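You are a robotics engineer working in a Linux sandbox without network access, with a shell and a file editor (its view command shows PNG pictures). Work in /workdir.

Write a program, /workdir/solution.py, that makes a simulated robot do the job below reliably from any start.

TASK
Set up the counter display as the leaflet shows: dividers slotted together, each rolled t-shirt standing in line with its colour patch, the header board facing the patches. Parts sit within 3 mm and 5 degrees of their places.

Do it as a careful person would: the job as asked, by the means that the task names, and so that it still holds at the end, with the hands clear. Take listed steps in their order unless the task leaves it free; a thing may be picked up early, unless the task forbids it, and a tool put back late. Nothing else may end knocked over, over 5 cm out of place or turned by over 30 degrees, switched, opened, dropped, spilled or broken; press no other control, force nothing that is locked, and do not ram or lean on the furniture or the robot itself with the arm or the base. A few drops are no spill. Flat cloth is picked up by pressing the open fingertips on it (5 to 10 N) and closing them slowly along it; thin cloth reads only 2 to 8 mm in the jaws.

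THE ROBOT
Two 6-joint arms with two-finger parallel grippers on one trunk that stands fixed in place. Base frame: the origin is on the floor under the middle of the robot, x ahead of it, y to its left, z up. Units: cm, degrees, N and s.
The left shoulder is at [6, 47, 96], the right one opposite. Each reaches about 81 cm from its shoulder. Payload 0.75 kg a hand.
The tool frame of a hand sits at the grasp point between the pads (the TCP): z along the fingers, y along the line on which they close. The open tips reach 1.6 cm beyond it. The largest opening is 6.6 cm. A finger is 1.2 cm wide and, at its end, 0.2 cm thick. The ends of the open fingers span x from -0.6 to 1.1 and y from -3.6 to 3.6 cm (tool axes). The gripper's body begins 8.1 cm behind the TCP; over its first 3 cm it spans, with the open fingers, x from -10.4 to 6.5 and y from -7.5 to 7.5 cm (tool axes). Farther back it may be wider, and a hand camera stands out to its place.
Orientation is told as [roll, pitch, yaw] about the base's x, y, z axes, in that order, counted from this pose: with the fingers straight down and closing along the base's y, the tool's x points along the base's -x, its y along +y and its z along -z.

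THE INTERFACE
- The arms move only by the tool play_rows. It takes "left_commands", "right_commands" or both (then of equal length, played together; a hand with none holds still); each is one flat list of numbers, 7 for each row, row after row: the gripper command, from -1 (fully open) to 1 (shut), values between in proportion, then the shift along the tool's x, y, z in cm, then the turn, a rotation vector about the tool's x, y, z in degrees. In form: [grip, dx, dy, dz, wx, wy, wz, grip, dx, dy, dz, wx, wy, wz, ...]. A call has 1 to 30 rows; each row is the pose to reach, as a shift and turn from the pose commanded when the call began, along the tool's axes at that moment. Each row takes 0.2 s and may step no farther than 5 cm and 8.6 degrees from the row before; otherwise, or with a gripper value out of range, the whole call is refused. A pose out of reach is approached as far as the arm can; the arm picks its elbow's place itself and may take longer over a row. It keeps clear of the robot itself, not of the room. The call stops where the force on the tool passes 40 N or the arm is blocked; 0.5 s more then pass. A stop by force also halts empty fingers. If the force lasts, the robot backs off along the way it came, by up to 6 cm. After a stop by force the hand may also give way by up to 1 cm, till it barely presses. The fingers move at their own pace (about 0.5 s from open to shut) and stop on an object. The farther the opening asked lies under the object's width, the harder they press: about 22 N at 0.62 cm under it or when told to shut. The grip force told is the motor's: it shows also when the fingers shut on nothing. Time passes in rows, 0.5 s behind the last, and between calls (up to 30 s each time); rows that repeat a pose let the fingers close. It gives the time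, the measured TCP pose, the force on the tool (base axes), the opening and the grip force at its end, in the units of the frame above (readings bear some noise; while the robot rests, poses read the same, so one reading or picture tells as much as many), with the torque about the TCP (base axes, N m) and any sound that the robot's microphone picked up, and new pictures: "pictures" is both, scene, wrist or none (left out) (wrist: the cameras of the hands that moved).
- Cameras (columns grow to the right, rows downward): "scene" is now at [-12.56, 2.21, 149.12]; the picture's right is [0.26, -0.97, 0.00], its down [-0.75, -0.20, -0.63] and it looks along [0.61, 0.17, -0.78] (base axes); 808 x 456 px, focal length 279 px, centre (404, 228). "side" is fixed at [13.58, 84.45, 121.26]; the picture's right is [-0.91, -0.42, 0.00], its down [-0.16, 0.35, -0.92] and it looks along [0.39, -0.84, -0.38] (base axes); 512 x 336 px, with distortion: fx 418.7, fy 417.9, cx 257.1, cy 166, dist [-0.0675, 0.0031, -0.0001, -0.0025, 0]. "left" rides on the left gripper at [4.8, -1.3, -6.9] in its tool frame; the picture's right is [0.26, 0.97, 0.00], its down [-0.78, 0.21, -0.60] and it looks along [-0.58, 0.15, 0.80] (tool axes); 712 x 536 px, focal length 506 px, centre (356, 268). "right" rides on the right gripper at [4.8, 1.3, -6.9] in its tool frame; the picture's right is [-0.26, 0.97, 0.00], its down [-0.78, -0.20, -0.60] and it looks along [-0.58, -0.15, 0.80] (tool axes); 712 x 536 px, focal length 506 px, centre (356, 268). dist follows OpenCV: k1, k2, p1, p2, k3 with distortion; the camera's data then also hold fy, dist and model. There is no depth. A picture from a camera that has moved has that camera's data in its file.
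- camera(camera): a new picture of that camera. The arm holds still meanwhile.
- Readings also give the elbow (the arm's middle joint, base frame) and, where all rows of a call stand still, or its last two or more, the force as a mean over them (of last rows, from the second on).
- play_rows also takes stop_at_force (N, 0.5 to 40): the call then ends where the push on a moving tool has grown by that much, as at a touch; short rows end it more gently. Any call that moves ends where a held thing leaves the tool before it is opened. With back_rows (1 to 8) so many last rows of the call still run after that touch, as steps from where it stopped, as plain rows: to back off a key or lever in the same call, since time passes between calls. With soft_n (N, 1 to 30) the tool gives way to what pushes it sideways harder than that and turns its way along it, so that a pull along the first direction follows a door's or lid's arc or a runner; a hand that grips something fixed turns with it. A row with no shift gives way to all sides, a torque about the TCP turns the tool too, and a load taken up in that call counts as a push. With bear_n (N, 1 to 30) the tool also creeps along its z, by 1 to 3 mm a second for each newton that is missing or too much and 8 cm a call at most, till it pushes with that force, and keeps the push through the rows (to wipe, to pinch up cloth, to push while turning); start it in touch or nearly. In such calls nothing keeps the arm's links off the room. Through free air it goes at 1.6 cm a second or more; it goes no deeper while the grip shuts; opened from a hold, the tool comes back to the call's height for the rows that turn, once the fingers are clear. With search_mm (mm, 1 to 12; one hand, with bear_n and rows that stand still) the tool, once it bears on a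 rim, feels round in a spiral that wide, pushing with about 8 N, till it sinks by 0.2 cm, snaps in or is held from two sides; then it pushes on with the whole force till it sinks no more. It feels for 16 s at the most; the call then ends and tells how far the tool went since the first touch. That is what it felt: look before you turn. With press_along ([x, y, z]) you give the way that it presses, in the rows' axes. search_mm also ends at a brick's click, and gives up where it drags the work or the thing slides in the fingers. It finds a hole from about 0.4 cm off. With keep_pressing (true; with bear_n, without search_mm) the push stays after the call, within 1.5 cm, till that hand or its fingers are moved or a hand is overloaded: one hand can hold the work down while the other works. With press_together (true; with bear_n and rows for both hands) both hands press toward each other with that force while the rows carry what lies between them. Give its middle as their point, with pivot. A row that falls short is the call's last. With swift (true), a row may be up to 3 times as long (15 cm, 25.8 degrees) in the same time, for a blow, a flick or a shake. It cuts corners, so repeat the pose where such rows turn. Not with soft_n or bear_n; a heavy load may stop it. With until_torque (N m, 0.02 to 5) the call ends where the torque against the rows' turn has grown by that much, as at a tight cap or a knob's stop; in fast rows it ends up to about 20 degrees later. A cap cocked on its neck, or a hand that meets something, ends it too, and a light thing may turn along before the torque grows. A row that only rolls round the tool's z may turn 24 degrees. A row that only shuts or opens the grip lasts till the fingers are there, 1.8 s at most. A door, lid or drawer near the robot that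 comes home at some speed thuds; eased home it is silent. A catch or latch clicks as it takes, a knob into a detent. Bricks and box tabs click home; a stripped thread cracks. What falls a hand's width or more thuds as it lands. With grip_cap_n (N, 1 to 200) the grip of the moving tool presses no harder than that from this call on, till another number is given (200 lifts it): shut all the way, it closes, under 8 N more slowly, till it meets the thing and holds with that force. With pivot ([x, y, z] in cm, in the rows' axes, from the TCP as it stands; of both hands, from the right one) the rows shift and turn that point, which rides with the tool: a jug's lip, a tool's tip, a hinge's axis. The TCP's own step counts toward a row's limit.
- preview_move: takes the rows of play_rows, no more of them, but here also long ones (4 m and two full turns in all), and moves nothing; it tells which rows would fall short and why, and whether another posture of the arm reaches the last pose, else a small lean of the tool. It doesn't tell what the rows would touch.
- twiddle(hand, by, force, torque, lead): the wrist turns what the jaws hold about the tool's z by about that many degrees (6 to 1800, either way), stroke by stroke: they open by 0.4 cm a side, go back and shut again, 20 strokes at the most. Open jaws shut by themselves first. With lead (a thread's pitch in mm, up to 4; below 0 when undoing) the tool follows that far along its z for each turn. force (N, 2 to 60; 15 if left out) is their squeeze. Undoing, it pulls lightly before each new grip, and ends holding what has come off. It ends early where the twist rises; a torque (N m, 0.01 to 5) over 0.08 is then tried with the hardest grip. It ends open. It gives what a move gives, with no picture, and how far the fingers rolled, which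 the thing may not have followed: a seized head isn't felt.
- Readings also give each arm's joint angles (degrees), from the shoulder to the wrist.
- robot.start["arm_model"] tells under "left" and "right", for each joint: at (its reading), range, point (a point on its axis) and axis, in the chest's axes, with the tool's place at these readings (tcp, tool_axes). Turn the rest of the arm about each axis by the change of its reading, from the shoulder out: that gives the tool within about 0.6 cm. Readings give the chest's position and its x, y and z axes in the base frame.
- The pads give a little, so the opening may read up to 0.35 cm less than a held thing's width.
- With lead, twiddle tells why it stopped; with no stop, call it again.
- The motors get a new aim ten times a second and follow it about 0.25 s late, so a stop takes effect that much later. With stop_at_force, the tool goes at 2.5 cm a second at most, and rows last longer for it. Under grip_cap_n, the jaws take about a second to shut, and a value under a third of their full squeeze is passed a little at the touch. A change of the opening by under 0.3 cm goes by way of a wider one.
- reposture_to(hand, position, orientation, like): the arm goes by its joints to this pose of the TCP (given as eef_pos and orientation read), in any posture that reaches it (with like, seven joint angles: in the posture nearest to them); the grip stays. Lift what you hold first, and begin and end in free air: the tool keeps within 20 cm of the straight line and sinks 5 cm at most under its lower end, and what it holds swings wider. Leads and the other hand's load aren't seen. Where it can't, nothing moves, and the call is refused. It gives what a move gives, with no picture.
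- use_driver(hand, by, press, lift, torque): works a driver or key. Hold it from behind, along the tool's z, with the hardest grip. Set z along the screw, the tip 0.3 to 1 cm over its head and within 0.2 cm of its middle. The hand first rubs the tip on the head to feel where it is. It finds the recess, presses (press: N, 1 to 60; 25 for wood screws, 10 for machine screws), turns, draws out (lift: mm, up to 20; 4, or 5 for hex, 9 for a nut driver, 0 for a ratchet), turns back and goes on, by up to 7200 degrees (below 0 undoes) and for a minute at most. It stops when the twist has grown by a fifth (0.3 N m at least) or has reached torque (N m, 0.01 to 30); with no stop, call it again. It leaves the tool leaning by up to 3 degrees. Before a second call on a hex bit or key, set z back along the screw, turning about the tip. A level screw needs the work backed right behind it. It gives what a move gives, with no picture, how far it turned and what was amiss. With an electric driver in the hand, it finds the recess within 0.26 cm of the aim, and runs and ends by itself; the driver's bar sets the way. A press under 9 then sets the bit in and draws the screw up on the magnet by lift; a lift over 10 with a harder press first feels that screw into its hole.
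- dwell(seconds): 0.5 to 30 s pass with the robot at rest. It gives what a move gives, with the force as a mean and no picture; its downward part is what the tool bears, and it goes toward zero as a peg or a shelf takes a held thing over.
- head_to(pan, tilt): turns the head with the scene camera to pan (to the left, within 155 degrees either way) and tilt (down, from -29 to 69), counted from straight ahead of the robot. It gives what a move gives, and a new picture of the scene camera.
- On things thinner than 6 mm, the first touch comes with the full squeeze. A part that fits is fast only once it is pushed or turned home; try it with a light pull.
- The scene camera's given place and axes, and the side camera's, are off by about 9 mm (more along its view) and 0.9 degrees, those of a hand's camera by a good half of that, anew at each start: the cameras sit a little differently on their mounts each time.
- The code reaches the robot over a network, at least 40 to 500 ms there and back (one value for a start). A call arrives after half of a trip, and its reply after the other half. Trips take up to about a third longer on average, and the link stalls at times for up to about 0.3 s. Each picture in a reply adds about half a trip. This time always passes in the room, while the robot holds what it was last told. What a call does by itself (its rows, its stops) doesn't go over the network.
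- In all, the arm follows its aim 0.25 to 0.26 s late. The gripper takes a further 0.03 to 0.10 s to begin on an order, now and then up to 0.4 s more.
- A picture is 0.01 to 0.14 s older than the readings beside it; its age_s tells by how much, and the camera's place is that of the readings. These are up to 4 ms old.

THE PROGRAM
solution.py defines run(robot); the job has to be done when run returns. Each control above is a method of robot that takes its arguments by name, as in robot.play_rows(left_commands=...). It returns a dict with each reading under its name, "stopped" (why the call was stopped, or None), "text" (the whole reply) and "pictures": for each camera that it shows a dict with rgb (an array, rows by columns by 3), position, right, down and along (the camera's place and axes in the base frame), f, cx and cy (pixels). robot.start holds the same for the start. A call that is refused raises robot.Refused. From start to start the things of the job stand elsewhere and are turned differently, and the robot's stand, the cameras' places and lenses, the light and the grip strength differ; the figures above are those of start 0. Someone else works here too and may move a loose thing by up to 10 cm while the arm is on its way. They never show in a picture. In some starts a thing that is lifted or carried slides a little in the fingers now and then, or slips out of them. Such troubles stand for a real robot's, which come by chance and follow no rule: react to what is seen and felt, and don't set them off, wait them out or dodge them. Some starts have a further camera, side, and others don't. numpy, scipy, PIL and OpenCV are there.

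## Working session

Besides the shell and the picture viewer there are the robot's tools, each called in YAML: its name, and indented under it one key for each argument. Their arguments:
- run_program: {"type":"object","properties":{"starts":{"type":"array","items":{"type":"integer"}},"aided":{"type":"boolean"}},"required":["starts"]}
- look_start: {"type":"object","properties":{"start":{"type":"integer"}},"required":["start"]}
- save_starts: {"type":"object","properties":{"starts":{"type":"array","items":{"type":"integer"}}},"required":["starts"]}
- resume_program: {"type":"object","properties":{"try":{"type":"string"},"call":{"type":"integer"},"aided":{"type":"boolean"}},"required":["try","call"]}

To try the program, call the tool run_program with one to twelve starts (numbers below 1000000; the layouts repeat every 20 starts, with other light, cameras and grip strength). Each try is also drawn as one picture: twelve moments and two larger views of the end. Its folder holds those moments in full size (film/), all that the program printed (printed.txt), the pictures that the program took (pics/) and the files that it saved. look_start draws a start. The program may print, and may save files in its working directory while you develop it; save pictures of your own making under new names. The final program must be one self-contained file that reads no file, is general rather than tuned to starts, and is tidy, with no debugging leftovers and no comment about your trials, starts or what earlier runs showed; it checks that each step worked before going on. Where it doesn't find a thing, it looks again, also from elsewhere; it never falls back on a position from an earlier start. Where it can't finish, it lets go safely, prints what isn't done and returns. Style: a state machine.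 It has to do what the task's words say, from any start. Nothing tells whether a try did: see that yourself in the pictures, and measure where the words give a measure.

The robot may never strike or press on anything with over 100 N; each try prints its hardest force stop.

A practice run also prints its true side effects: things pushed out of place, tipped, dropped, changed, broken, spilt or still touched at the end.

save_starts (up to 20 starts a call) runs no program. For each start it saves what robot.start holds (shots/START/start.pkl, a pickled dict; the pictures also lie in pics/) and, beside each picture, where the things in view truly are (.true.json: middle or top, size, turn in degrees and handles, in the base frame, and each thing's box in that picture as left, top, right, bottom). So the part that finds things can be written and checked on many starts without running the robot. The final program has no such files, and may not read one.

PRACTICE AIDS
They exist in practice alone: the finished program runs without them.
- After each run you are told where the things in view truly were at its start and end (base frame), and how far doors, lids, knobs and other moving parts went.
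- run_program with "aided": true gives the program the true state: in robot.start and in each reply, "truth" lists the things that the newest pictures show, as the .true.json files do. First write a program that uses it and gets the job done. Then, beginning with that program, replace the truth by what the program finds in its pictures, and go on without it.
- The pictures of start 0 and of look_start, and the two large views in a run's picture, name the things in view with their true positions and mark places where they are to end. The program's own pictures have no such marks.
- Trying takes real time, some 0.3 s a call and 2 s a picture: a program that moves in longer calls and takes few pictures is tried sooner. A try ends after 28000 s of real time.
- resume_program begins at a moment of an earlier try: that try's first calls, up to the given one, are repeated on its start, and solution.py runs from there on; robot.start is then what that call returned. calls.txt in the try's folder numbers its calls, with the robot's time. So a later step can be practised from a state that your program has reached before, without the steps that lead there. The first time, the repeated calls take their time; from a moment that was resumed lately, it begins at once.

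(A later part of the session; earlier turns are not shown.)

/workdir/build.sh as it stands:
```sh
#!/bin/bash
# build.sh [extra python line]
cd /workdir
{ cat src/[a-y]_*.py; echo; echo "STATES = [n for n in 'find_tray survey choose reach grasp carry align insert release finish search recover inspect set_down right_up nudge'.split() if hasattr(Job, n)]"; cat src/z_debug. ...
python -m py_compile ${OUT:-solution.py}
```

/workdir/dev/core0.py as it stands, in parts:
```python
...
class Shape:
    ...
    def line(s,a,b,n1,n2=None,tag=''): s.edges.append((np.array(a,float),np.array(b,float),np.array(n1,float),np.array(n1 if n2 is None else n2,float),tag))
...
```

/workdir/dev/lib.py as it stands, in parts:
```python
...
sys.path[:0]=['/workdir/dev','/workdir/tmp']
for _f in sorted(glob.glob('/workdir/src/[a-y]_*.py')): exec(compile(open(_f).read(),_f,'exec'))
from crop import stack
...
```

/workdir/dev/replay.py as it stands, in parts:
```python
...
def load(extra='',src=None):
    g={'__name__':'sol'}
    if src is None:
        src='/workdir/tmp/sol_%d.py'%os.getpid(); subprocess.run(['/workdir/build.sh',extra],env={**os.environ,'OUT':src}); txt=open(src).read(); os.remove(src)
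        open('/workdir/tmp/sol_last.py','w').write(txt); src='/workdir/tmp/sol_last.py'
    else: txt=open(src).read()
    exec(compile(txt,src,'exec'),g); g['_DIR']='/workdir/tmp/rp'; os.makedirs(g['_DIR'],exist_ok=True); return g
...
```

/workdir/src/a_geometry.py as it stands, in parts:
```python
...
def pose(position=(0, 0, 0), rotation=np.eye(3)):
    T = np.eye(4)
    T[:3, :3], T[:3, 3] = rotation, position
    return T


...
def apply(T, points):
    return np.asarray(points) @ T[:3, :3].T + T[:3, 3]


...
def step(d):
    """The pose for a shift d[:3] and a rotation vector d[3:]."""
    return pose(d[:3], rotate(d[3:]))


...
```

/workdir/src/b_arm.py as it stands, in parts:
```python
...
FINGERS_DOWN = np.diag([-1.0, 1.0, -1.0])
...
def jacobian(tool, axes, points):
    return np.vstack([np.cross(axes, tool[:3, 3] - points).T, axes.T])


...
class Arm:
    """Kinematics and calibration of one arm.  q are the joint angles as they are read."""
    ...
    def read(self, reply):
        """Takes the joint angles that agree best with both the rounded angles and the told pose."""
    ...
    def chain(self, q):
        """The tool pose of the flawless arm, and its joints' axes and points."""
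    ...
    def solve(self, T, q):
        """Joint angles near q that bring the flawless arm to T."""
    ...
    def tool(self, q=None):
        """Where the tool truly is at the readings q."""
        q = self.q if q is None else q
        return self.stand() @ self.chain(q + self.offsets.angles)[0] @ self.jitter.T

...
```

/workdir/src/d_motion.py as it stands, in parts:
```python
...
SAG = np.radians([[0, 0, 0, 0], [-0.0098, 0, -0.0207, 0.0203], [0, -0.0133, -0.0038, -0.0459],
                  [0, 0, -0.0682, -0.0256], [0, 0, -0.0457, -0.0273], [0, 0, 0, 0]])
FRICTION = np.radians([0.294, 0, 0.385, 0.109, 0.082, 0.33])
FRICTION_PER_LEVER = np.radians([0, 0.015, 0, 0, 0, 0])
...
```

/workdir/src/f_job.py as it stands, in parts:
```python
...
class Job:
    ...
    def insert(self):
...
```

View /workdir/tmp/m.png

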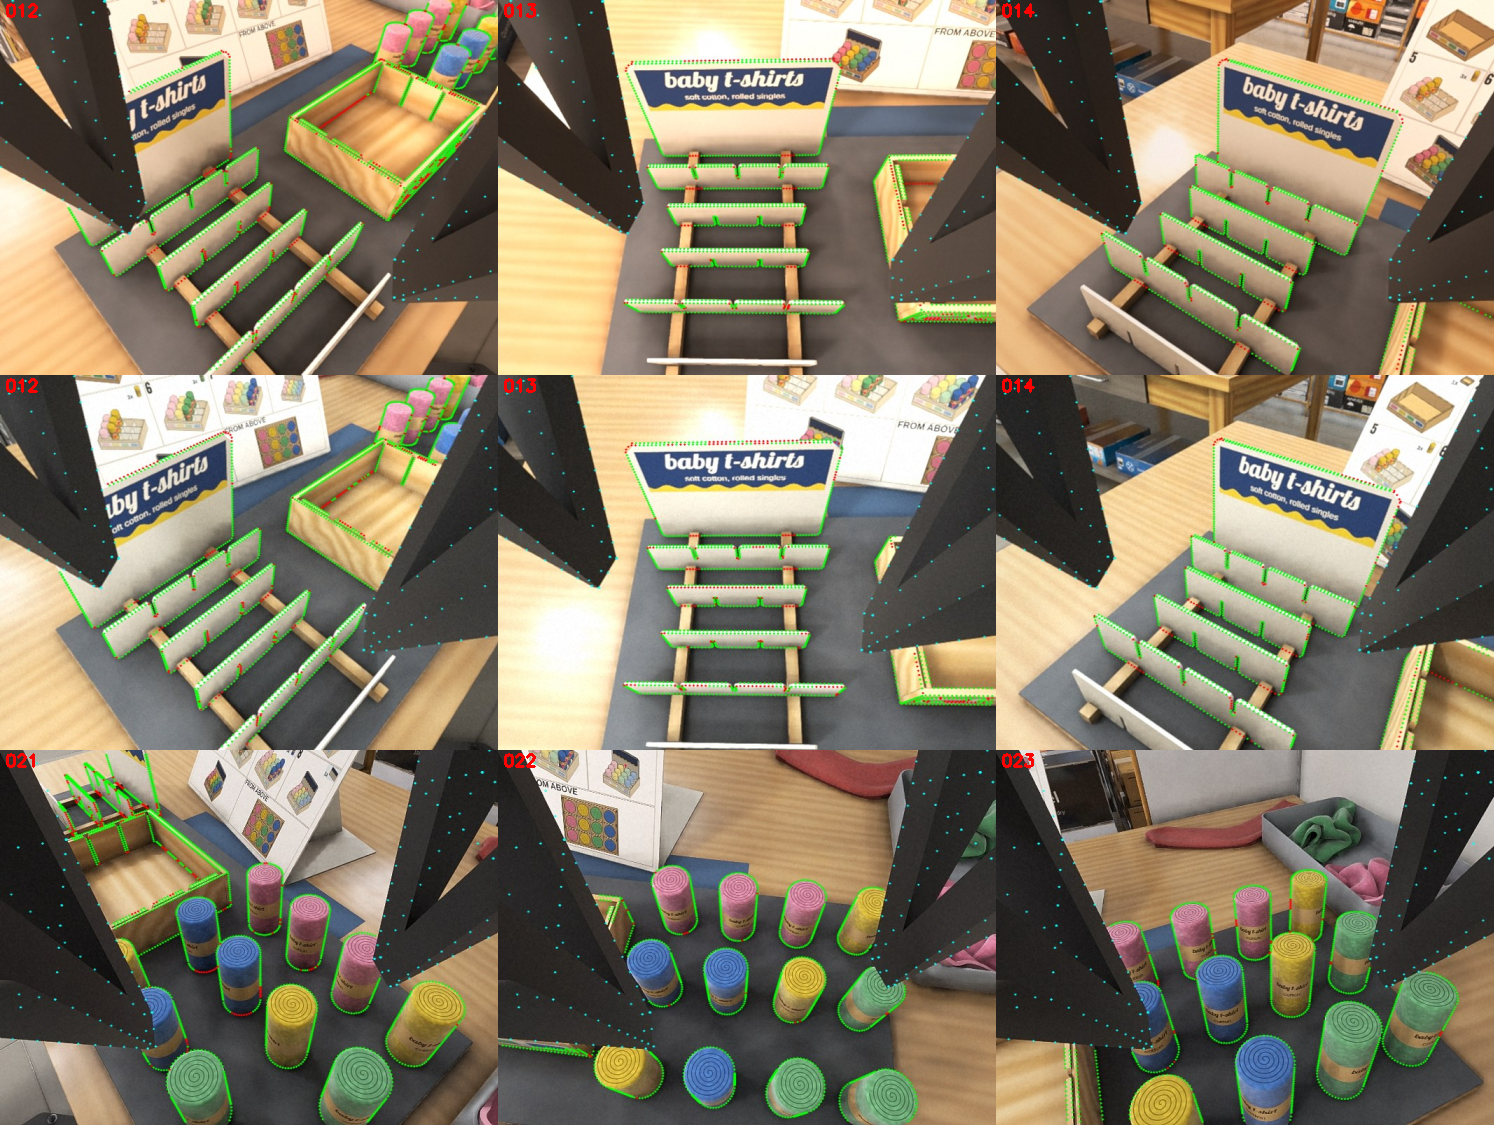

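```bash
cd /workdir && cat > dev/sub.py <<'E'
A,B,C,D,E,F=['/workdir/src/'+n for n in 'a_geometry.py b_arm.py c_vision.py d_motion.py e_plan.py f_job.py'.split()]
Z='/workdir/src/z_debug.py'
def sub(f,a,b,n=1):
    s=open(f).read(); assert s.count(a)>=1,(f,a); open(f,'w').write(s.replace(a,b) if n==0 else s.replace(a,b,n))
def between(f,a,b,new):
    s=open(f).read(); i=s.index(a); j=s.index(b,i+1) if b else len(s); open(f,'w').write(s[:i]+new+s[j:])
E
grep -h settle runs/008_start0/trace.txt | sed -n '1,60p' | cut -c1-150; sed -n '/ 35 /,/ 45 /p' runs/008_start1/trace.txt | grep 'down\|settle' | cut -c1-170 | head; python - <<'E'
import pickle,glob
for d in ['runs/006_start6']:
    import os; print(os.listdir(d))
E
cat runs/008_start*/trace.txt | grep -o '[a-z-]*[0-9]\?\*\?:0\.[0-4][0-9]/[0-9]*' | awk -F/ '$2>=25' | sort | uniq -c | sort -k2 | awk '{printf "%s ",$2}'
```

```text
 26   settle [0.05 0.02 -0.05 -0.09 -0.03 -0.01] [-0.07 0.15 -0.10 0.13 0.02 -0.20] [1.00 1.00 1.00 1.00 -1.00 -1.00]
 32   settle [-0.04 -0.02 0.08 0.01 0.07 0.03] [0.03 -0.06 -0.05 -0.02 0.13 0.14] [1.00 1.00 -1.00 -1.00 -1.00 -1.00]
 46   settle [0.05 0.07 0.16 0.07 0.02 0.12] [-0.05 -0.14 -0.11 -0.09 0.10 0.26] [1.00 1.00 1.00 1.00 -1.00 -1.00]
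 52   settle [-0.03 0.19 -0.15 0.09 0.10 0.07] [-0.17 -0.02 0.32 0.06 -0.03 -0.23] [-1.00 1.00 1.00 1.00 -1.00 -1.00]
 53   settle [-0.03 0.05 -0.04 0.08 0.02 -0.02] [-0.03 -0.03 0.10 -0.05 -0.00 -0.03] [-1.00 -0.47 1.00 1.00 -0.66 -1.00]
 67   settle [0.18 -0.07 0.14 -0.04 -0.41 -0.23] [0.06 -0.13 -0.18 -0.10 -0.07 -0.11] [1.00 1.00 1.00 1.00 -1.00 -1.00]
 68   settle [0.02 0.05 0.01 -0.21 -0.13 0.23] [-0.17 -0.10 0.17 0.33 -0.23 -0.23] [1.00 -1.00 -1.00 -1.00 -1.00 -1.00]
 75   settle [-0.15 -0.00 -0.12 0.36 0.14 0.02] [0.17 0.06 0.09 -0.19 0.22 0.19] [1.00 1.00 -1.00 -1.00 1.00 1.00]
 76   settle [0.02 -0.13 0.21 -0.32 -0.18 -0.07] [0.04 -0.14 -0.13 0.12 -0.09 -0.03] [1.00 1.00 1.00 -1.00 1.00 1.00]
 77   settle [-0.05 0.02 -0.10 0.15 0.05 0.20] [0.06 0.05 0.09 -0.11 0.03 0.27] [1.00 -1.00 -1.00 1.00 -1.00 -0.85]
 92   settle [0.19 0.11 -0.12 -0.07 -0.10 0.36] [-0.19 0.29 -0.22 0.16 -0.20 -0.02] [1.00 1.00 0.59 1.00 -1.00 -1.00]
 93   settle [0.05 -0.08 0.01 0.22 -0.36 -0.09] [0.20 -0.10 0.09 -0.17 -0.40 0.06] [-1.00 1.00 -1.00 1.00 -1.00 -0.52]
100   settle [-0.06 -0.13 -0.03 0.27 -0.05 -0.20] [0.18 0.29 -0.50 -0.16 0.36 -0.13] [1.00 1.00 -1.00 -1.00 -1.00 1.00]
101   settle [-0.08 0.12 0.14 0.16 0.06 0.28] [0.03 -0.27 0.23 -0.12 0.29 0.24] [1.00 1.00 -1.00 -1.00 1.00 -1.00]
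102   settle [-0.04 0.04 0.07 0.10 0.02 0.05] [0.02 -0.12 0.09 -0.05 0.14 0.04] [0.63 -1.00 1.00 -1.00 1.00 1.00]
117   settle [0.14 -0.03 0.04 -0.10 -0.19 0.27] [-0.00 0.04 -0.13 0.17 -0.18 0.11] [1.00 1.00 1.00 1.00 -1.00 -1.00]
124   settle [0.05 -0.06 -0.07 0.03 -0.11 -0.26] [0.01 0.17 -0.16 -0.06 -0.13 -0.22] [1.00 1.00 1.00 -1.00 -1.00 1.00]
140   settle [0.09 0.09 0.25 0.21 -0.10 -0.08] [0.01 -0.01 -0.46 0.18 0.31 0.03] [-1.00 1.00 -0.12 0.17 -1.00 1.00]
147   settle [-0.05 0.23 0.07 0.24 -0.09 0.11] [0.15 0.15 -0.39 0.06 -0.01 0.03] [1.00 1.00 1.00 -1.00 -1.00 1.00]
148   settle [0.21 0.05 0.06 0.21 -0.11 0.09] [-0.17 0.14 -0.38 0.08 -0.00 -0.29] [1.00 1.00 -1.00 1.00 -0.22 0.69]
149   settle [0.22 -0.07 0.07 0.08 -0.31 0.02] [-0.16 -0.07 0.02 -0.20 -0.19 -0.12] [-1.00 1.00 -1.00 1.00 -0.02 -1.00]
150   settle [-0.06 0.17 0.01 0.26 -0.05 -0.11] [0.11 0.05 -0.09 0.08 -0.21 0.20] [-1.00 -1.00 0.55 -1.00 -1.00 -1.00]
159   settle [0.10 -0.04 0.13 -0.14 -0.05 0.08] [-0.08 -0.02 -0.21 0.05 0.08 -0.02] [-1.00 1.00 -1.00 -1.00 -1.00 1.00]
165   settle [-0.16 0.19 -0.32 0.40 0.45 0.09] [-0.03 -0.06 0.61 -0.08 0.05 0.06] [-1.00 -1.00 1.00 1.00 -1.00 -1.00]
166   settle [0.10 -0.08 -0.06 -0.04 -0.25 -0.02] [0.05 0.18 -0.17 -0.13 -0.24 0.05] [-0.75 -1.00 1.00 -1.00 1.00 1.00]
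167   settle [0.06 -0.01 0.16 -0.38 -0.09 -0.06] [-0.12 -0.20 0.11 0.31 -0.21 -0.21] [1.00 1.00 -1.00 -1.00 -1.00 1.00]
178   settle [-0.07 0.03 -0.06 -0.13 0.19 0.04] [0.07 0.10 -0.11 -0.05 0.24 0.04] [1.00 1.00 -1.00 -0.19 -1.00 1.00]
185   settle [-0.15 0.05 0.06 0.12 -0.05 -0.03] [0.15 -0.22 0.33 -0.02 -0.23 0.20] [1.00 1.00 1.00 -1.00 -1.00 1.00]
186   settle [-0.02 -0.07 0.14 -0.07 0.22 0.07] [-0.08 -0.13 -0.07 0.20 0.38 -0.22] [1.00 -1.00 1.00 -0.52 -1.00 1.00]
195   settle [-0.12 -0.03 -0.09 0.06 0.21 0.10] [0.08 0.10 -0.03 0.13 0.10 0.14] [-1.00 1.00 1.00 -1.00 -1.00 1.00]
201   settle [-0.01 -0.10 -0.03 0.05 0.02 0.03] [0.10 0.20 -0.32 -0.05 0.17 0.14] [1.00 1.00 1.00 -1.00 -1.00 1.00]
202   settle [0.10 0.02 0.21 -0.28 -0.20 -0.06] [-0.12 -0.21 0.01 0.13 -0.14 -0.20] [1.00 1.00 -1.00 -1.00 1.00 1.00]
203   settle [0.08 0.06 -0.11 0.09 0.04 -0.07] [-0.09 0.19 -0.14 -0.03 0.03 -0.16] [-1.00 -1.00 0.14 1.00 -1.00 -1.00]
204   settle [0.02 0.08 0.03 0.15 0.18 -0.06] [-0.09 0.11 -0.28 0.02 0.40 -0.17] [-1.00 1.00 -1.00 -0.67 0.71 -1.00]
215   settle [-0.10 0.02 -0.08 -0.10 0.20 -0.12] [0.08 -0.07 0.22 -0.13 -0.07 0.27] [1.00 1.00 -1.00 -1.00 -1.00 1.00]
221   settle [0.12 0.10 0.02 0.22 -0.52 0.15] [0.01 0.11 -0.04 -0.29 -0.56 -0.06] [1.00 1.00 1.00 -1.00 -1.00 1.00]
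222   settle [-0.12 -0.06 0.07 0.17 0.35 -0.12] [-0.01 -0.44 0.67 0.30 -0.17 0.14] [0.20 1.00 -1.00 -1.00 -1.00 -1.00]
223   settle [0.04 0.06 0.41 0.11 0.03 0.04] [-0.02 0.04 -0.84 0.24 0.71 -0.23] [-0.21 -1.00 1.00 1.00 -1.00 1.00]
224   settle [0.09 0.06 -0.07 0.16 -0.39 0.16] [-0.01 0.06 0.17 -0.19 -0.59 -0.09] [-0.58 1.00 -1.00 1.00 1.00 -1.00]
235   settle [-0.00 0.15 -0.00 -0.01 0.12 0.18] [-0.07 -0.38 0.75 0.03 -0.31 0.12] [0.87 1.00 -1.00 1.00 1.00 -1.00]
241   settle [-0.06 -0.02 -0.31 0.08 0.24 0.12] [0.05 0.17 0.23 0.05 -0.21 0.06] [1.00 1.00 1.00 1.00 -1.00 -1.00]
242   settle [0.05 -0.06 0.08 -0.11 -0.15 -0.04] [0.02 0.08 -0.26 0.02 0.01 -0.03] [1.00 1.00 1.00 1.00 -1.00 1.00]
254   settle [0.10 0.06 -0.14 -0.00 -0.05 -0.23] [0.12 0.26 -0.14 0.18 -0.33 0.04] [1.00 1.00 -1.00 1.00 -1.00 -1.00]
261   settle [-0.00 -0.24 -0.25 -0.63 0.12 0.01] [-0.07 -0.06 0.36 -0.28 0.26 -0.06] [1.00 1.00 1.00 -1.00 -1.00 1.00]
262   settle [-0.16 0.08 -0.01 -0.06 0.14 -0.10] [0.18 -0.01 -0.02 -0.19 0.17 0.40] [-1.00 -1.00 1.00 -1.00 1.00 -1.00]
263   settle [0.03 0.04 0.28 0.16 0.18 -0.28] [0.00 0.01 -0.56 0.01 0.54 0.36] [1.00 -0.21 -0.45 -1.00 1.00 1.00]
264   settle [0.02 0.14 0.16 0.38 -0.08 0.11] [0.00 0.04 -0.24 0.32 -0.14 -0.20] [0.07 0.31 -1.00 0.18 1.00 1.00]
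274   settle [0.22 -0.00 -0.13 0.03 -0.30 -0.12] [-0.09 0.39 -0.41 -0.31 -0.20 0.15] [1.00 1.00 -1.00 -1.00 1.00 1.00]
275   settle [0.00 -0.13 -0.03 -0.32 0.07 0.02] [-0.05 -0.09 0.09 -0.14 0.28 -0.03] [-1.00 1.00 -1.00 -1.00 -1.00 1.00]
281   settle [-0.06 -0.04 0.29 0.16 0.01 0.01] [-0.01 -0.44 0.35 0.15 -0.01 -0.06] [-0.71 1.00 1.00 1.00 -1.00 -1.00]
282   settle [0.04 0.07 0.01 0.11 0.03 0.01] [-0.01 0.20 -0.38 0.12 0.11 -0.05] [-0.37 -1.00 1.00 1.00 -0.32 -1.00]
292   settle [-0.10 0.09 -0.18 0.37 0.28 0.04] [-0.02 0.12 0.11 0.73 -0.35 -0.48] [-1.00 1.00 -1.00 -1.00 -1.00 1.00]
298   settle [0.13 -0.14 -0.22 -0.32 0.13 -0.20] [-0.14 0.27 -0.20 -0.08 0.27 0.02] [-1.00 1.00 1.00 -1.00 -1.00 1.00]
299   settle [-0.04 -0.04 -0.18 -0.24 0.31 -0.10] [-0.01 0.23 -0.23 0.12 0.37 0.01] [-1.00 1.00 -1.00 -1.00 1.00 0.62]
309   settle [-0.19 0.06 -0.00 -0.51 0.09 0.19] [0.45 -0.27 0.23 1.83 -0.43 -1.87] [1.00 1.00 -1.00 1.00 1.00 -1.00]
310   settle [-0.10 -0.10 -0.03 0.08 0.04 -0.25] [-0.09 -0.08 0.26 0.43 0.15 -0.26] [1.00 -1.00 1.00 1.00 -1.00 -1.00]
316   settle [-0.00 0.05 0.08 -0.36 -0.36 -0.19] [0.22 0.01 -0.19 -0.94 0.09 0.68] [-1.00 1.00 1.00 1.00 -1.00 1.00]
317   settle [0.32 -0.18 0.12 0.11 -0.33 -0.45] [-0.21 0.04 -0.18 -0.35 -0.21 0.33] [1.00 0.19 -1.00 -1.00 1.00 1.00]
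318   settle [-0.04 -0.07 0.07 -0.16 0.07 -0.20] [0.04 -0.17 0.12 -0.32 0.17 0.39] [-1.00 0.94 -1.00 -1.00 -1.00 1.00]
328   settle [-0.02 0.04 -0.00 -0.02 -0.21 -0.18] [0.15 -0.03 0.16 -1.38 -0.30 1.61] [-1.00 1.00 -1.00 -1.00 -1.00 1.00]
 36   settle [-0.04 0.17 -0.03 0.21 0.32 -0.07] [-0.13 -0.01 -0.01 -0.04 0.44 0.01] [-1.00 -1.00 1.00 1.00 -1.00 -1.00]
 37   settle [-0.01 0.03 -0.06 0.12 -0.03 0.01] [0.02 -0.01 0.09 -0.13 -0.06 0.03] [-1.00 -0.14 -0.13 -1.00 1.00 0.21]
 39 down 4.67 tool [-0.00 -0.02 -0.16 0.33 0.32 -0.05] part [0.04 -0.03 -0.13 0.21 0.07 0.06] tray [50.28 4.17 75.27] -0.07
 41 down 3.17 tool [0.02 0.08 -0.51 0.21 0.35 0.04] part [-0.02 0.10 -0.78 0.29 0.11 0.12] tray [50.28 4.17 75.27] -0.06
 43 down 1.50 tool [-0.02 0.09 -0.41 0.27 0.29 0.17] part [0.04 0.10 -0.46 0.23 -0.06 0.01] tray [50.25 4.18 75.27] -0.02
['film', 'calls.txt', 'solution.py', 'printed.txt', 'pics', 'log.pkl', 'film.png']
he:0.00/27 he:0.42/40 he:0.45/33 he:0.47/47 lo:0.18/39 sh:0.18/49 sh:0.44/27 sh:0.44/59 sh:0.47/32 sh:0.48/44 sh:0.49/37 t-0:0.43/42 t-0:0.44/32 t-0:0.49/41 t-1:0.47/32 t-3:0.30/27 
```

```bash
cd /workdir && cat > dev/lag2.py <<'E'
import sys; sys.path.insert(0,'/workdir/dev')
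from replay import *
g=load(); globals().update({k:v for k,v in g.items() if not k.startswith('__')})
def collect(d):
    s,L=pickle.load(open(d+'/log.pkl','rb')); out=[]
    arms={n:Arm(n,s) for n in ('left','right')}; cmd={}; cq={}; tl={}
    for i,(fn,k,r) in enumerate(L):
        if fn=='reposture_to':
            n=k['hand']; a=arms[n]; cmd[n]=pose(k['position'],Rotation.from_euler('xyz',k['orientation'],degrees=True).as_matrix()@FINGERS_DOWN); cq[n]=a.solve(cmd[n],a.q)
        q0={n:a.q for n,a in arms.items()}
        for a in arms.values(): a.read(r)
        if fn=='play_rows':
            n='left' if 'left_commands' in k else 'right'; a=arms[n]
            rows=np.reshape(k[n+'_commands'],(-1,7)); Q=[cq[n]]
            for row in rows:
                T=cmd[n]@step(np.r_[row[1:4],np.radians(row[4:])]); Q.append(a.solve(T,Q[-1]))
            cmd[n]=T; cq[n]=Q[-1]
            q=a.q; tool,axes,points=a.chain(q); hand=apply(tool,-12*Z)
            lev=np.array([np.cross(Z,axes)@p for p in (points[2],points[4],hand)]).T; lev-=(np.cross(Z,axes)*points).sum(1)[:,None]; lev=np.c_[-lev,np.cross(Z,axes)@tool[:3,0]]
            out.append(dict(run=d,i=i+1,arm=n,Q=np.degrees(Q),q0=np.degrees(q0[n]),q=np.degrees(q),lev=lev,w=a.width,t=r['time_s'],z=tool[2,3],J=jacobian(tool,axes,points),F=r[n+'_contact_force'],sag=np.degrees((SAG*lev).sum(1)),fr=np.degrees(FRICTION+FRICTION_PER_LEVER*np.abs(lev[:,2]))))
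    return out
D=[x for d in sys.argv[1:] for x in collect(d)]
pickle.dump(D,open('tmp/lag2.pkl','wb'))
E
python dev/lag2.py runs/008_start{0,1,2,3} && cat > dev/lag3.py <<'E'
import pickle,numpy as np,cv2
D=pickle.load(open('/workdir/tmp/lag2.pkl','rb'))
D=[d for d in D if len(d['Q'])>6 and np.abs(d['Q'][-2]-d['Q'][-3]).max()<1e-2 and np.abs(d['Q'][-1]-d['Q'][-2]).max()>.05 and (d['w']>2.5 and not 4<d['w']<5.4 or d['z']>88)]
print(len(D))
W,H=640,300; im=np.full((H*6,W*2,3),255,np.uint8)
cols={'0':(0,0,255),'1':(0,160,0),'2':(255,0,0),'3':(0,160,255)}
for j in range(6):
    for k,arm in enumerate(('left','right')):
        for v in (-1,-.5,0,.5,1): y=int(H*j+H/2-v*120); cv2.line(im,(W*k,y),(W*k+W-10,y),(200,200,200))
        for d in D:
            if d['arm']!=arm: continue
            dq=d['q'][j]-d['q0'][j]; h=(d['Q'][-2][j]-d['Q'][-1][j])/d['fr'][j]
            lead=d['Q'][-2][j]-d['q'][j]-d['sag'][j]
            x=np.sign(h)*(20+np.log1p(abs(dq)*5)*50)
            if abs(h)>.6: cv2.circle(im,(int(W*k+W/2+x),int(H*j+H/2-np.clip(lead,-1.2,1.2)*120)),2,cols[d['run'][-1]],-1)
        cv2.putText(im,f'{arm} j{j}',(W*k+5,H*j+20),0,.6,(0,0,0))
cv2.imwrite('/workdir/tmp/m.png',im)
E
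python dev/lag3.py
```

```text
287
```

View /workdir/tmp/m.png

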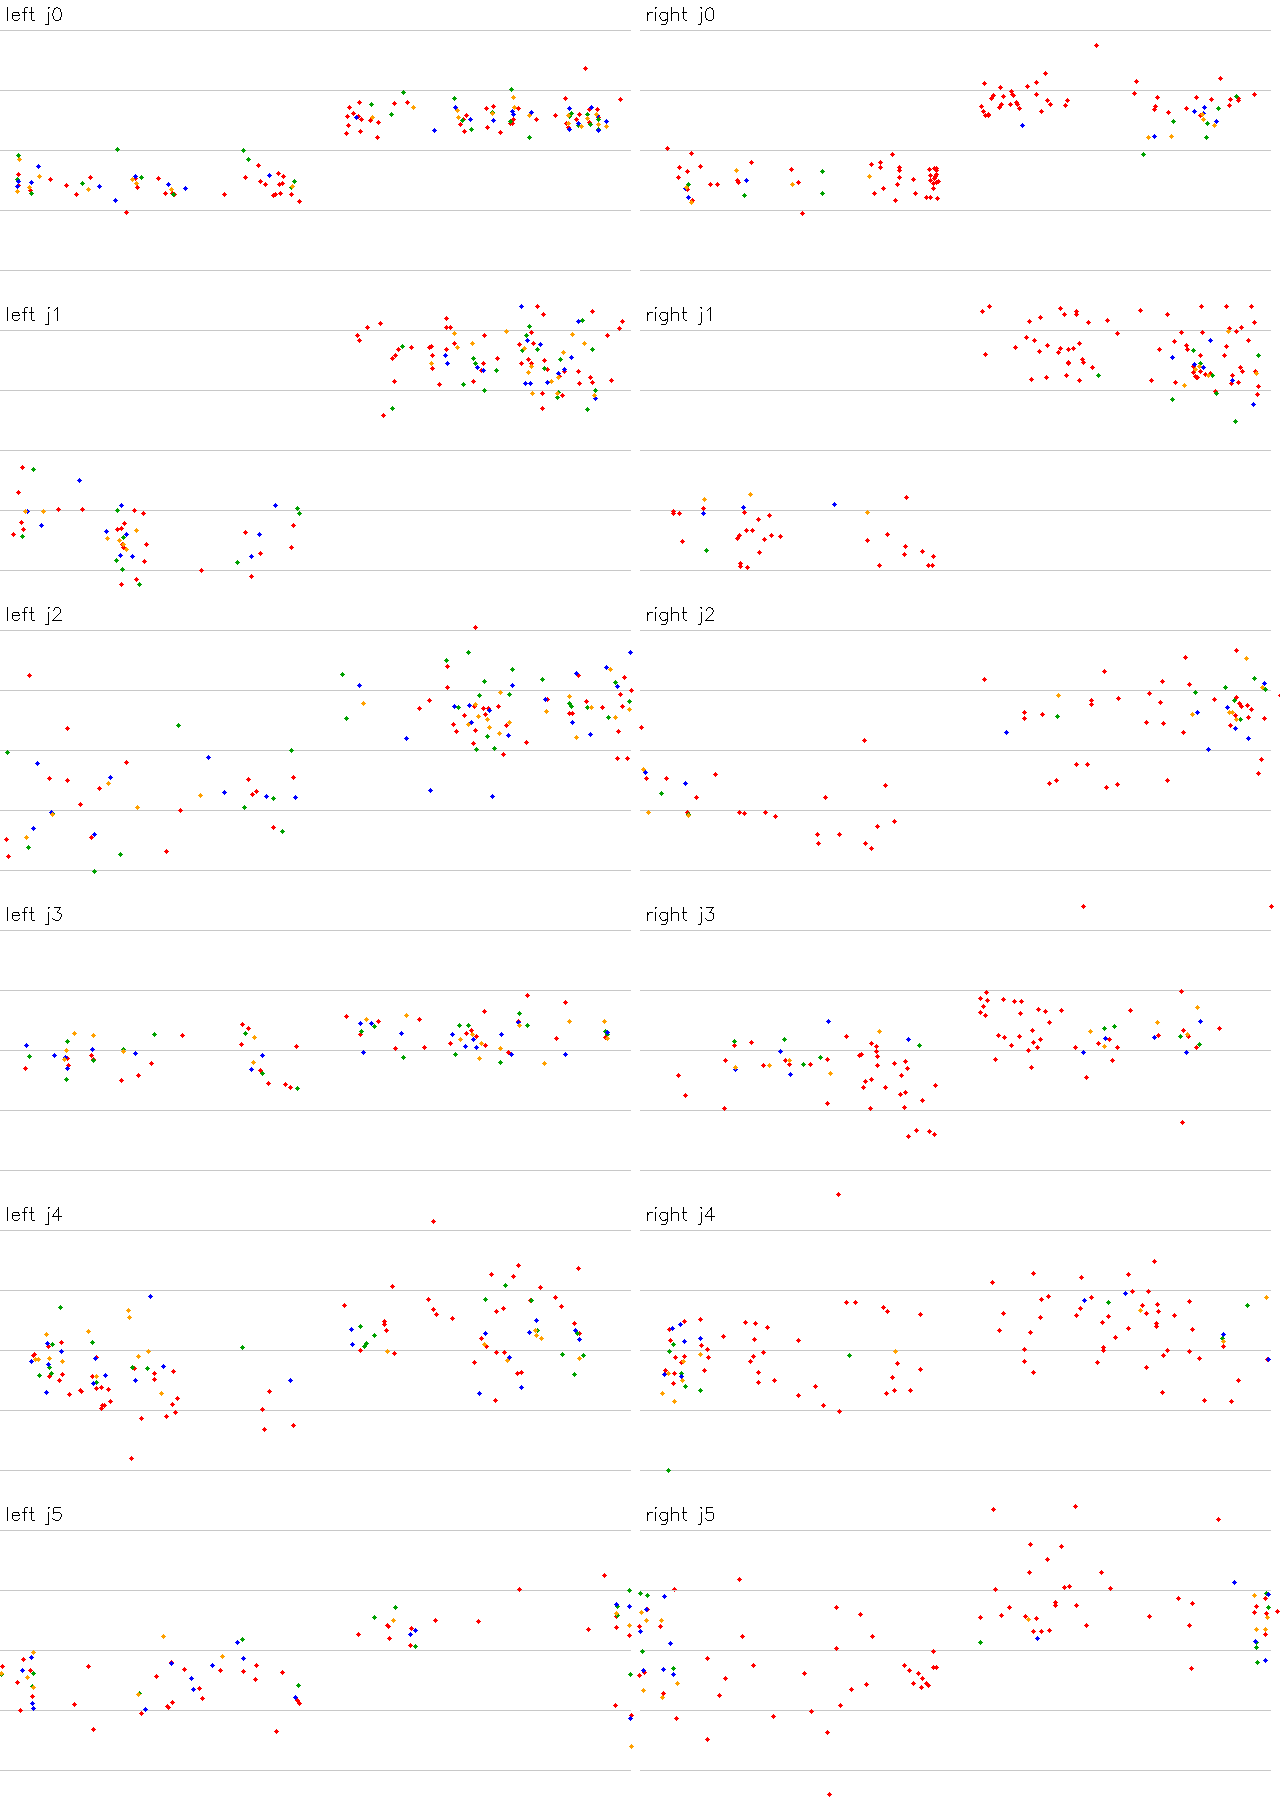

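```bash
cd /workdir && cat > dev/lag4.py <<'E'
import pickle,numpy as np,cv2
np.set_printoptions(precision=2,suppress=True,linewidth=200)
D=pickle.load(open('/workdir/tmp/lag2.pkl','rb'))
for d in D:
    if d['run'][-1]=='0' and (138<d['i']<153 or 176<d['i']<190 or 213<d['i']<229 or 259<d['i']<268):
        q=d['q0'].copy()
        for Q in d['Q'][1:]:
            c=Q-d['sag']; q=np.clip(q,c-d['fr'],c+d['fr'])
        e=d['q']-q; c=d['J']@np.radians(e); c[3:]=np.degrees(c[3:])
        print(d['i'],d['arm'][0],len(d['Q'])-1,'dq',np.clip(d['q']-d['q0'],-9,9),'res',e,'cart',c)
E
python dev/lag4.py
```

```text
139 r 28 dq [-9.    9.   -9.    0.76  9.    9.  ] res [-0.15 -0.38  0.58 -0.07 -0.33 -0.1 ] cart [-0.03 -0.19  0.07 -0.04 -0.15 -0.03]
140 r 13 dq [-0.27  7.07  2.75 -0.17 -9.    0.16] res [-0.01  0.01  0.42 -0.17 -0.31 -0.03] cart [-0.07 -0.09 -0.23 -0.2   0.06  0.07]
141 r 3 dq [-0.02 -0.02 -0.19  0.08  0.41 -0.02] res [-0.02 -0.02 -0.11  0.01  0.18 -0.02] cart [-0.   -0.02  0.07 -0.01  0.05  0.  ]
142 r 9 dq [ 0.03 -1.42 -2.14  0.03  3.47 -0.08] res [ 0.03  0.16  0.2  -0.17 -0.08  0.06] cart [-0.08 -0.05 -0.27 -0.23  0.22  0.  ]
143 r 25 dq [ 9.   -6.17 -2.55  3.32  8.27 -9.  ] res [-0.13 -0.3   0.84  0.09 -0.49  0.02] cart [ 0.01 -0.16 -0.16  0.01  0.1  -0.17]
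144 r 10 dq [ 0.06  3.03  8.7  -0.02 -9.   -0.4 ] res [-0.05 -0.17  0.35 -0.02  0.05 -0.29] cart [-0.05 -0.16 -0.03 -0.21  0.08  0.25]
145 l 1 dq [0. 0. 0. 0. 0. 0.] res [ 0.    0.   -0.   -0.13  0.03  0.  ] cart [ 0.02  0.03  0.    0.1  -0.08 -0.02]
146 r 1 dq [ 0.   -0.01 -0.02  0.    0.    0.  ] res [ 0.   -0.01 -0.02  0.    0.08  0.  ] cart [-0.01 -0.01  0.02 -0.04  0.03  0.  ]
147 r 9 dq [ 0.18  1.19  1.8  -1.   -3.42  0.8 ] res [-0.15 -0.14  0.39 -0.06 -0.18 -0.05] cart [ 0.08 -0.18 -0.06 -0.09 -0.02 -0.09]
148 r 7 dq [ 0.32  0.01 -0.01 -0.01 -0.01  0.31] res [ 0.06 -0.24  0.42 -0.1  -0.03  0.31] cart [-0.11 -0.1   0.01 -0.15  0.04 -0.22]
149 r 7 dq [-0.02  0.22 -0.4   0.28  0.19 -0.17] res [ 0.15 -0.13  0.28  0.13  0.17  0.12] cart [-0.26 -0.03 -0.04 -0.19  0.3  -0.  ]
150 r 7 dq [-0.27 -0.13  0.11 -0.29  0.01 -0.32] res [-0.01 -0.05  0.11 -0.13  0.02 -0.12] cart [ 0.01 -0.07 -0.01 -0.14 -0.07  0.15]
151 r 9 dq [ 0.01  0.59  0.07  0.03 -1.33 -0.01] res [-0.09 -0.09  0.07  0.01 -0.33 -0.11] cart [ 0.13  0.03  0.07  0.29 -0.21  0.02]
152 l 1 dq [0. 0. 0. 0. 0. 0.] res [ 0.    0.    0.   -0.11  0.04  0.  ] cart [ 0.02  0.03 -0.    0.1  -0.06 -0.02]
177 r 26 dq [-9.    9.   -9.    4.97  9.   -9.  ] res [ 0.04 -0.21  0.46 -0.03 -0.09 -0.1 ] cart [-0.13 -0.02 -0.05 -0.11  0.13  0.13]
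178 r 13 dq [ 0.09  8.27 -0.69  0.04 -7.89  0.  ] res [-0.06 -0.25  0.4   0.04 -0.3   0.  ] cart [ 0.   -0.05  0.06  0.1  -0.12 -0.08]
179 r 3 dq [ 0.01 -0.    0.03  0.01 -0.25 -0.  ] res [ 0.01 -0.    0.05  0.01 -0.44 -0.  ] cart [ 0.11  0.06  0.    0.16 -0.36 -0.02]
180 r 9 dq [ 0.   -1.81 -2.04 -0.26  4.15  0.19] res [-0.1  -0.53  0.77 -0.26 -0.09  0.13] cart [-0.1  -0.25  0.11 -0.27  0.05 -0.2 ]
181 r 22 dq [ 9.   -9.    9.   -0.09  2.32  0.9 ] res [-0.09 -0.26  0.67 -0.07 -0.53  0.1 ] cart [ 0.06 -0.13 -0.11  0.06 -0.1  -0.21]
182 r 10 dq [-0.01  3.88  8.16  0.06 -9.   -0.31] res [-0.07  0.04  0.2   0.06 -0.1  -0.08] cart [ 0.01 -0.09 -0.15 -0.09  0.11 -0.02]
183 l 1 dq [ 0.    0.01 -0.01  0.   -0.    0.  ] res [ 0.    0.01 -0.01 -0.02  0.08  0.  ] cart [-0.01  0.02 -0.01  0.08  0.03 -0.  ]
184 r 1 dq [ 0.   -0.   -0.01  0.    0.    0.  ] res [ 0.   -0.   -0.01  0.    0.    0.  ] cart [-0.    0.01  0.01  0.01 -0.    0.  ]
185 r 9 dq [ 0.14  1.21  1.5  -0.77 -3.19  0.27] res [-0.19  0.   -0.02 -0.08  0.03 -0.12] cart [ 0.17 -0.12  0.01 -0.07 -0.07 -0.04]
186 r 7 dq [ 0.23 -0.09  0.39 -0.22 -0.61  0.42] res [-0.07  0.09  0.15 -0.22 -0.45  0.15] cart [ 0.14 -0.03 -0.14  0.07 -0.27 -0.15]
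187 r 8 dq [-0.07  0.18  0.5   0.46 -0.28 -0.22] res [ 0.03 -0.26  0.33  0.32 -0.04 -0.05] cart [-0.16 -0.01  0.08  0.14  0.25 -0.03]
188 l 1 dq [0. 0. 0. 0. 0. 0.] res [ 0.    0.    0.   -0.05  0.08  0.  ] cart [-0.    0.03 -0.01  0.09  0.01 -0.  ]
189 r 3 dq [-0.02  0.   -0.23 -0.31  0.15 -0.02] res [-0.02  0.   -0.22 -0.16  0.15 -0.02] cart [ 0.09  0.01  0.11 -0.03 -0.16  0.06]
214 r 27 dq [-9.    9.   -9.    9.   -2.78 -9.  ] res [-0.06 -0.09 -0.05  0.1  -0.1  -0.11] cart [ 0.09 -0.03  0.15  0.11 -0.25 -0.07]
215 r 13 dq [ 4.2   9.   -9.   -0.21 -3.72  2.52] res [-0.17  0.01  0.14 -0.03 -0.18 -0.18] cart [ 0.1  -0.2  -0.09 -0.11 -0.12 -0.14]
216 r 3 dq [-0.01 -0.    0.    0.2   0.1  -0.3 ] res [-0.01 -0.    0.    0.2   0.09 -0.3 ] cart [-0.03  0.03  0.03  0.1  -0.05  0.2 ]
217 r 9 dq [ 0.11 -2.27 -0.49 -1.7   2.31  3.07] res [-0.13  0.1   0.36  0.32  0.03 -0.25] cart [-0.1  -0.13 -0.29  0.06  0.41 -0.03]
218 r 26 dq [ 9.    4.79 -9.   -9.    3.22  9.  ] res [-0.13 -0.22  0.01 -0.09  0.4   0.01] cart [ 0.1  -0.2   0.17 -0.2   0.04 -0.18]
219 l 1 dq [0. 0. 0. 0. 0. 0.] res [ 0.    0.    0.    0.03 -0.16  0.  ] cart [ 0.02 -0.05  0.02 -0.14 -0.07 -0.01]
220 r 1 dq [-0.   -0.   -0.01 -0.   -0.   -0.  ] res [-0.   -0.   -0.01 -0.    0.13 -0.  ] cart [-0.01 -0.03 -0.02 -0.11  0.07 -0.01]
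221 r 12 dq [ 0.06  0.34  7.72 -0.89 -7.42  1.19] res [-0.16 -0.13  0.17  0.22  0.34 -0.04] cart [ 0.05 -0.19 -0.05 -0.21  0.37 -0.18]
222 r 7 dq [ 0.02  0.55 -0.71 -0.59 -0.38 -0.2 ] res [ 0.02  0.34 -0.46 -0.17  0.28 -0.2 ] cart [ 0.04  0.02 -0.14 -0.31 -0.16  0.16]
223 r 7 dq [ 0.01 -0.48  1.51  0.06 -0.88  0.38] res [ 0.01  0.02  0.99 -0.18 -0.51  0.18] cart [-0.09 -0.16 -0.64 -0.44  0.22 -0.05]
224 r 7 dq [-0.02 -0.02 -1.    0.43  1.3  -0.14] res [-0.02 -0.02 -0.31  0.09  0.54 -0.07] cart [-0.01 -0.04  0.14 -0.15  0.15 -0.03]
225 r 11 dq [-0.03  0.8   2.19 -0.61 -3.72  0.48] res [-0.03  0.1   0.68 -0.13 -0.45  0.17] cart [-0.03 -0.13 -0.52 -0.27  0.17 -0.09]
226 l 1 dq [0. 0. 0. 0. 0. 0.] res [ 0.    0.    0.    0.02 -0.2   0.  ] cart [ 0.03 -0.06  0.03 -0.17 -0.1  -0.01]
227 r 14 dq [ 0.    2.8   2.86 -1.17 -5.75  1.1 ] res [ 0.   -0.03  0.63 -0.18 -0.36 -0.01] cart [-0.06 -0.13 -0.33 -0.29 -0.01  0.1 ]
228 l 1 dq [0. 0. 0. 0. 0. 0.] res [ 0.    0.    0.    0.04 -0.22  0.  ] cart [ 0.03 -0.06  0.03 -0.2  -0.1  -0.01]
260 r 1 dq [ 0.01 -0.02 -0.04  0.    0.07 -0.04] res [ 0.01 -0.02 -0.04  0.    0.14 -0.04] cart [-0.02 -0.01  0.02 -0.07  0.04  0.04]
261 r 12 dq [ 0.18  1.26  5.25 -0.73 -6.69  0.6 ] res [-0.17  0.04  0.26  0.2  -0.16  0.17] cart [ 0.09 -0.14 -0.21  0.09  0.33 -0.33]
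262 r 7 dq [-0.25 -0.05  0.37 -0.09  0.09 -0.46] res [-0.15  0.03  0.37  0.31  0.01 -0.46] cart [-0.01 -0.17 -0.32 -0.31  0.28  0.16]
263 r 7 dq [ 0.18 -0.02  0.54 -0.2  -0.37  0.04] res [-0.19 -0.02  0.54  0.18 -0.42 -0.22] cart [ 0.1  -0.18 -0.28 -0.05  0.09 -0.06]
264 r 7 dq [-0.   -0.03 -0.32 -0.31  0.68  0.56] res [-0.   -0.03  0.13 -0.31  0.06  0.09] cart [ 0.02 -0.09 -0.08 -0.29 -0.08 -0.02]
265 r 11 dq [ 0.01  1.08  1.81  0.12 -3.39 -0.02] res [ 0.01  0.08  0.94 -0.23 -0.84 -0.02] cart [-0.06 -0.13 -0.6  -0.29 -0.06  0.06]
266 l 1 dq [0. 0. 0. 0. 0. 0.] res [-0.09  0.    0.    0.46  0.   -0.56] cart [-0.06 -0.04 -0.01 -0.11  0.19 -0.33]
267 r 13 dq [-0.02  3.    2.1   0.07 -5.7   0.01] res [-0.02  0.2  -0.18 -0.1   0.04  0.01] cart [ 0.05 -0.02 -0.13 -0.11 -0.02 -0.  ]
```

```bash
cd /workdir && cat > dev/lag5.py <<'E'
import pickle,numpy as np,cv2
np.set_printoptions(precision=2,suppress=True,linewidth=200)
D=pickle.load(open('/workdir/tmp/lag2.pkl','rb'))
D=[d for d in D if len(d['Q'])>6 and np.abs(d['Q'][-2]-d['Q'][-3]).max()<1e-2 and np.abs(d['Q'][-1]-d['Q'][-2]).max()>.05 and (d['w']>2.5 and not 4<d['w']<5.4 or d['z']>84)]
for j in range(6):
    A=[];y=[]
    for d in D:
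        Q=d['Q'][:,j]; h=(Q[-2]-Q[-1])/d['fr'][j]
        if abs(h)<.8 or abs(d['q'][j]-d['q0'][j])<.15: continue
        h=np.sign(h); load=float(4<d['w']<4.5)
        A.append([1,h,h*d['fr'][j],d['sag'][j],load*d['lev'][j,2]/30,np.clip(Q[-5]-Q[-6],-.5,.5),np.clip(Q[-6]-Q[-7],-1,1),Q[-2]-Q[-1]]); y.append(Q[-2]-d['q'][j])
    A=np.array(A);y=np.array(y); 
    for cols in ([0,1,2,3],[0,1,2,3,4],[0,1,2,3,4,5,6,7]):
        c=np.linalg.lstsq(A[:,cols],y,rcond=None)[0]; r=y-A[:,cols]@c; print(j,len(y),c,'std %.3f'%r.std(),'mad %.3f'%(1.48*np.median(np.abs(r))),'ac %.2f'%np.corrcoef(r[1:],r[:-1])[0,1])
# residual against angle
W,H=1300,260; im=np.full((H*6,W,3),255,np.uint8)
cols={'0':(0,0,255),'1':(0,160,0),'2':(255,0,0),'3':(0,160,255)}
R=[[] for j in range(6)]
for d in D:
  for j in range(6):
    Q=d['Q'][:,j]; h=(Q[-2]-Q[-1])/d['fr'][j]
    if abs(h)>.8 and abs(d['q'][j]-d['q0'][j])>.15 and d['run'][-1]=='0' and d['arm']=='right': R[j].append((d['q'][j],Q[-2]-d['q'][j]-d['sag'][j]-np.sign(h)*d['fr'][j]))
for j in range(6):
    q,r=np.array(R[j]).T; r=r-r.mean(); fs=np.arange(1,1500,.5); P=np.abs(np.exp(1j*np.outer(fs,np.radians(q)))@r)**2/len(r)/r.var()
    print(j,len(r),fs[np.argsort(-P)[:4]],np.sort(-P)[:4])
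E
python dev/lag5.py
```

```text
0 239 [0.03 0.27 0.08 0.  ] std 0.119 mad 0.110 ac 0.34
0 239 [0.03 0.27 0.08 0.   0.  ] std 0.119 mad 0.110 ac 0.34
0 239 [ 0.03  0.09  0.03  0.   -0.    0.27 -0.04  0.54] std 0.114 mad 0.103 ac 0.27
1 367 [0.   0.1  0.86 0.99] std 0.186 mad 0.164 ac 0.14
1 367 [0.01 0.1  0.86 0.99 0.  ] std 0.185 mad 0.165 ac 0.14
1 367 [-0.03  0.02  1.    0.96  0.01 -0.58  0.34 -0.1 ] std 0.176 mad 0.164 ac 0.17
2 225 [-0.05  0.34  0.13  1.01] std 0.261 mad 0.233 ac 0.12
2 225 [-0.1   0.34  0.13  0.89 -0.07] std 0.260 mad 0.244 ac 0.11
2 225 [-0.04  0.22  0.09  1.01 -0.06  0.    0.09  0.2 ] std 0.258 mad 0.226 ac 0.13
3 212 [0.03 0.18 0.02 0.92] std 0.365 mad 0.170 ac 0.28
3 212 [0.02 0.18 0.02 0.94 1.54] std 0.365 mad 0.170 ac 0.28
3 212 [-0.01 -0.12 -0.01  1.09  0.42  0.59  0.22  0.92] std 0.315 mad 0.179 ac 0.33
4 283 [-0.01  0.18  0.01  0.56] std 0.265 mad 0.269 ac 0.04
4 283 [-0.01  0.18  0.01  0.56 -0.  ] std 0.265 mad 0.269 ac 0.04
4 283 [-0.    0.02  0.    0.68  0.07 -0.12  0.1   0.79] std 0.243 mad 0.227 ac 0.09
5 190 [0.05 0.29 0.1  0.  ] std 0.301 mad 0.191 ac 0.05
5 190 [   0.03    0.29    0.1     0.   2013.83] std 0.299 mad 0.191 ac 0.04
5 190 [   0.03   -0.08   -0.03    0.   3508.48    0.21    0.04    0.86] std 0.251 mad 0.180 ac 0.06
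0 69 [30.  29.5 47.  47.5] [-9.   -8.86 -8.76 -8.64]
1 127 [1427.  1427.5 1426.5 1428. ] [-6.36 -6.29 -6.12 -5.92]
2 51 [1415.5 1416.   158.5  158. ] [-5.47 -5.41 -5.35 -5.29]
3 84 [ 859.5  270.   449.5 1004. ] [-5.48 -5.31 -5.03 -5.02]
4 91 [ 495.5  495.   496.  1373. ] [-7.37 -7.22 -7.17 -6.94]
5 62 [  43. 1252.  982.  227.] [-4.86 -4.67 -4.64 -4.61]
```

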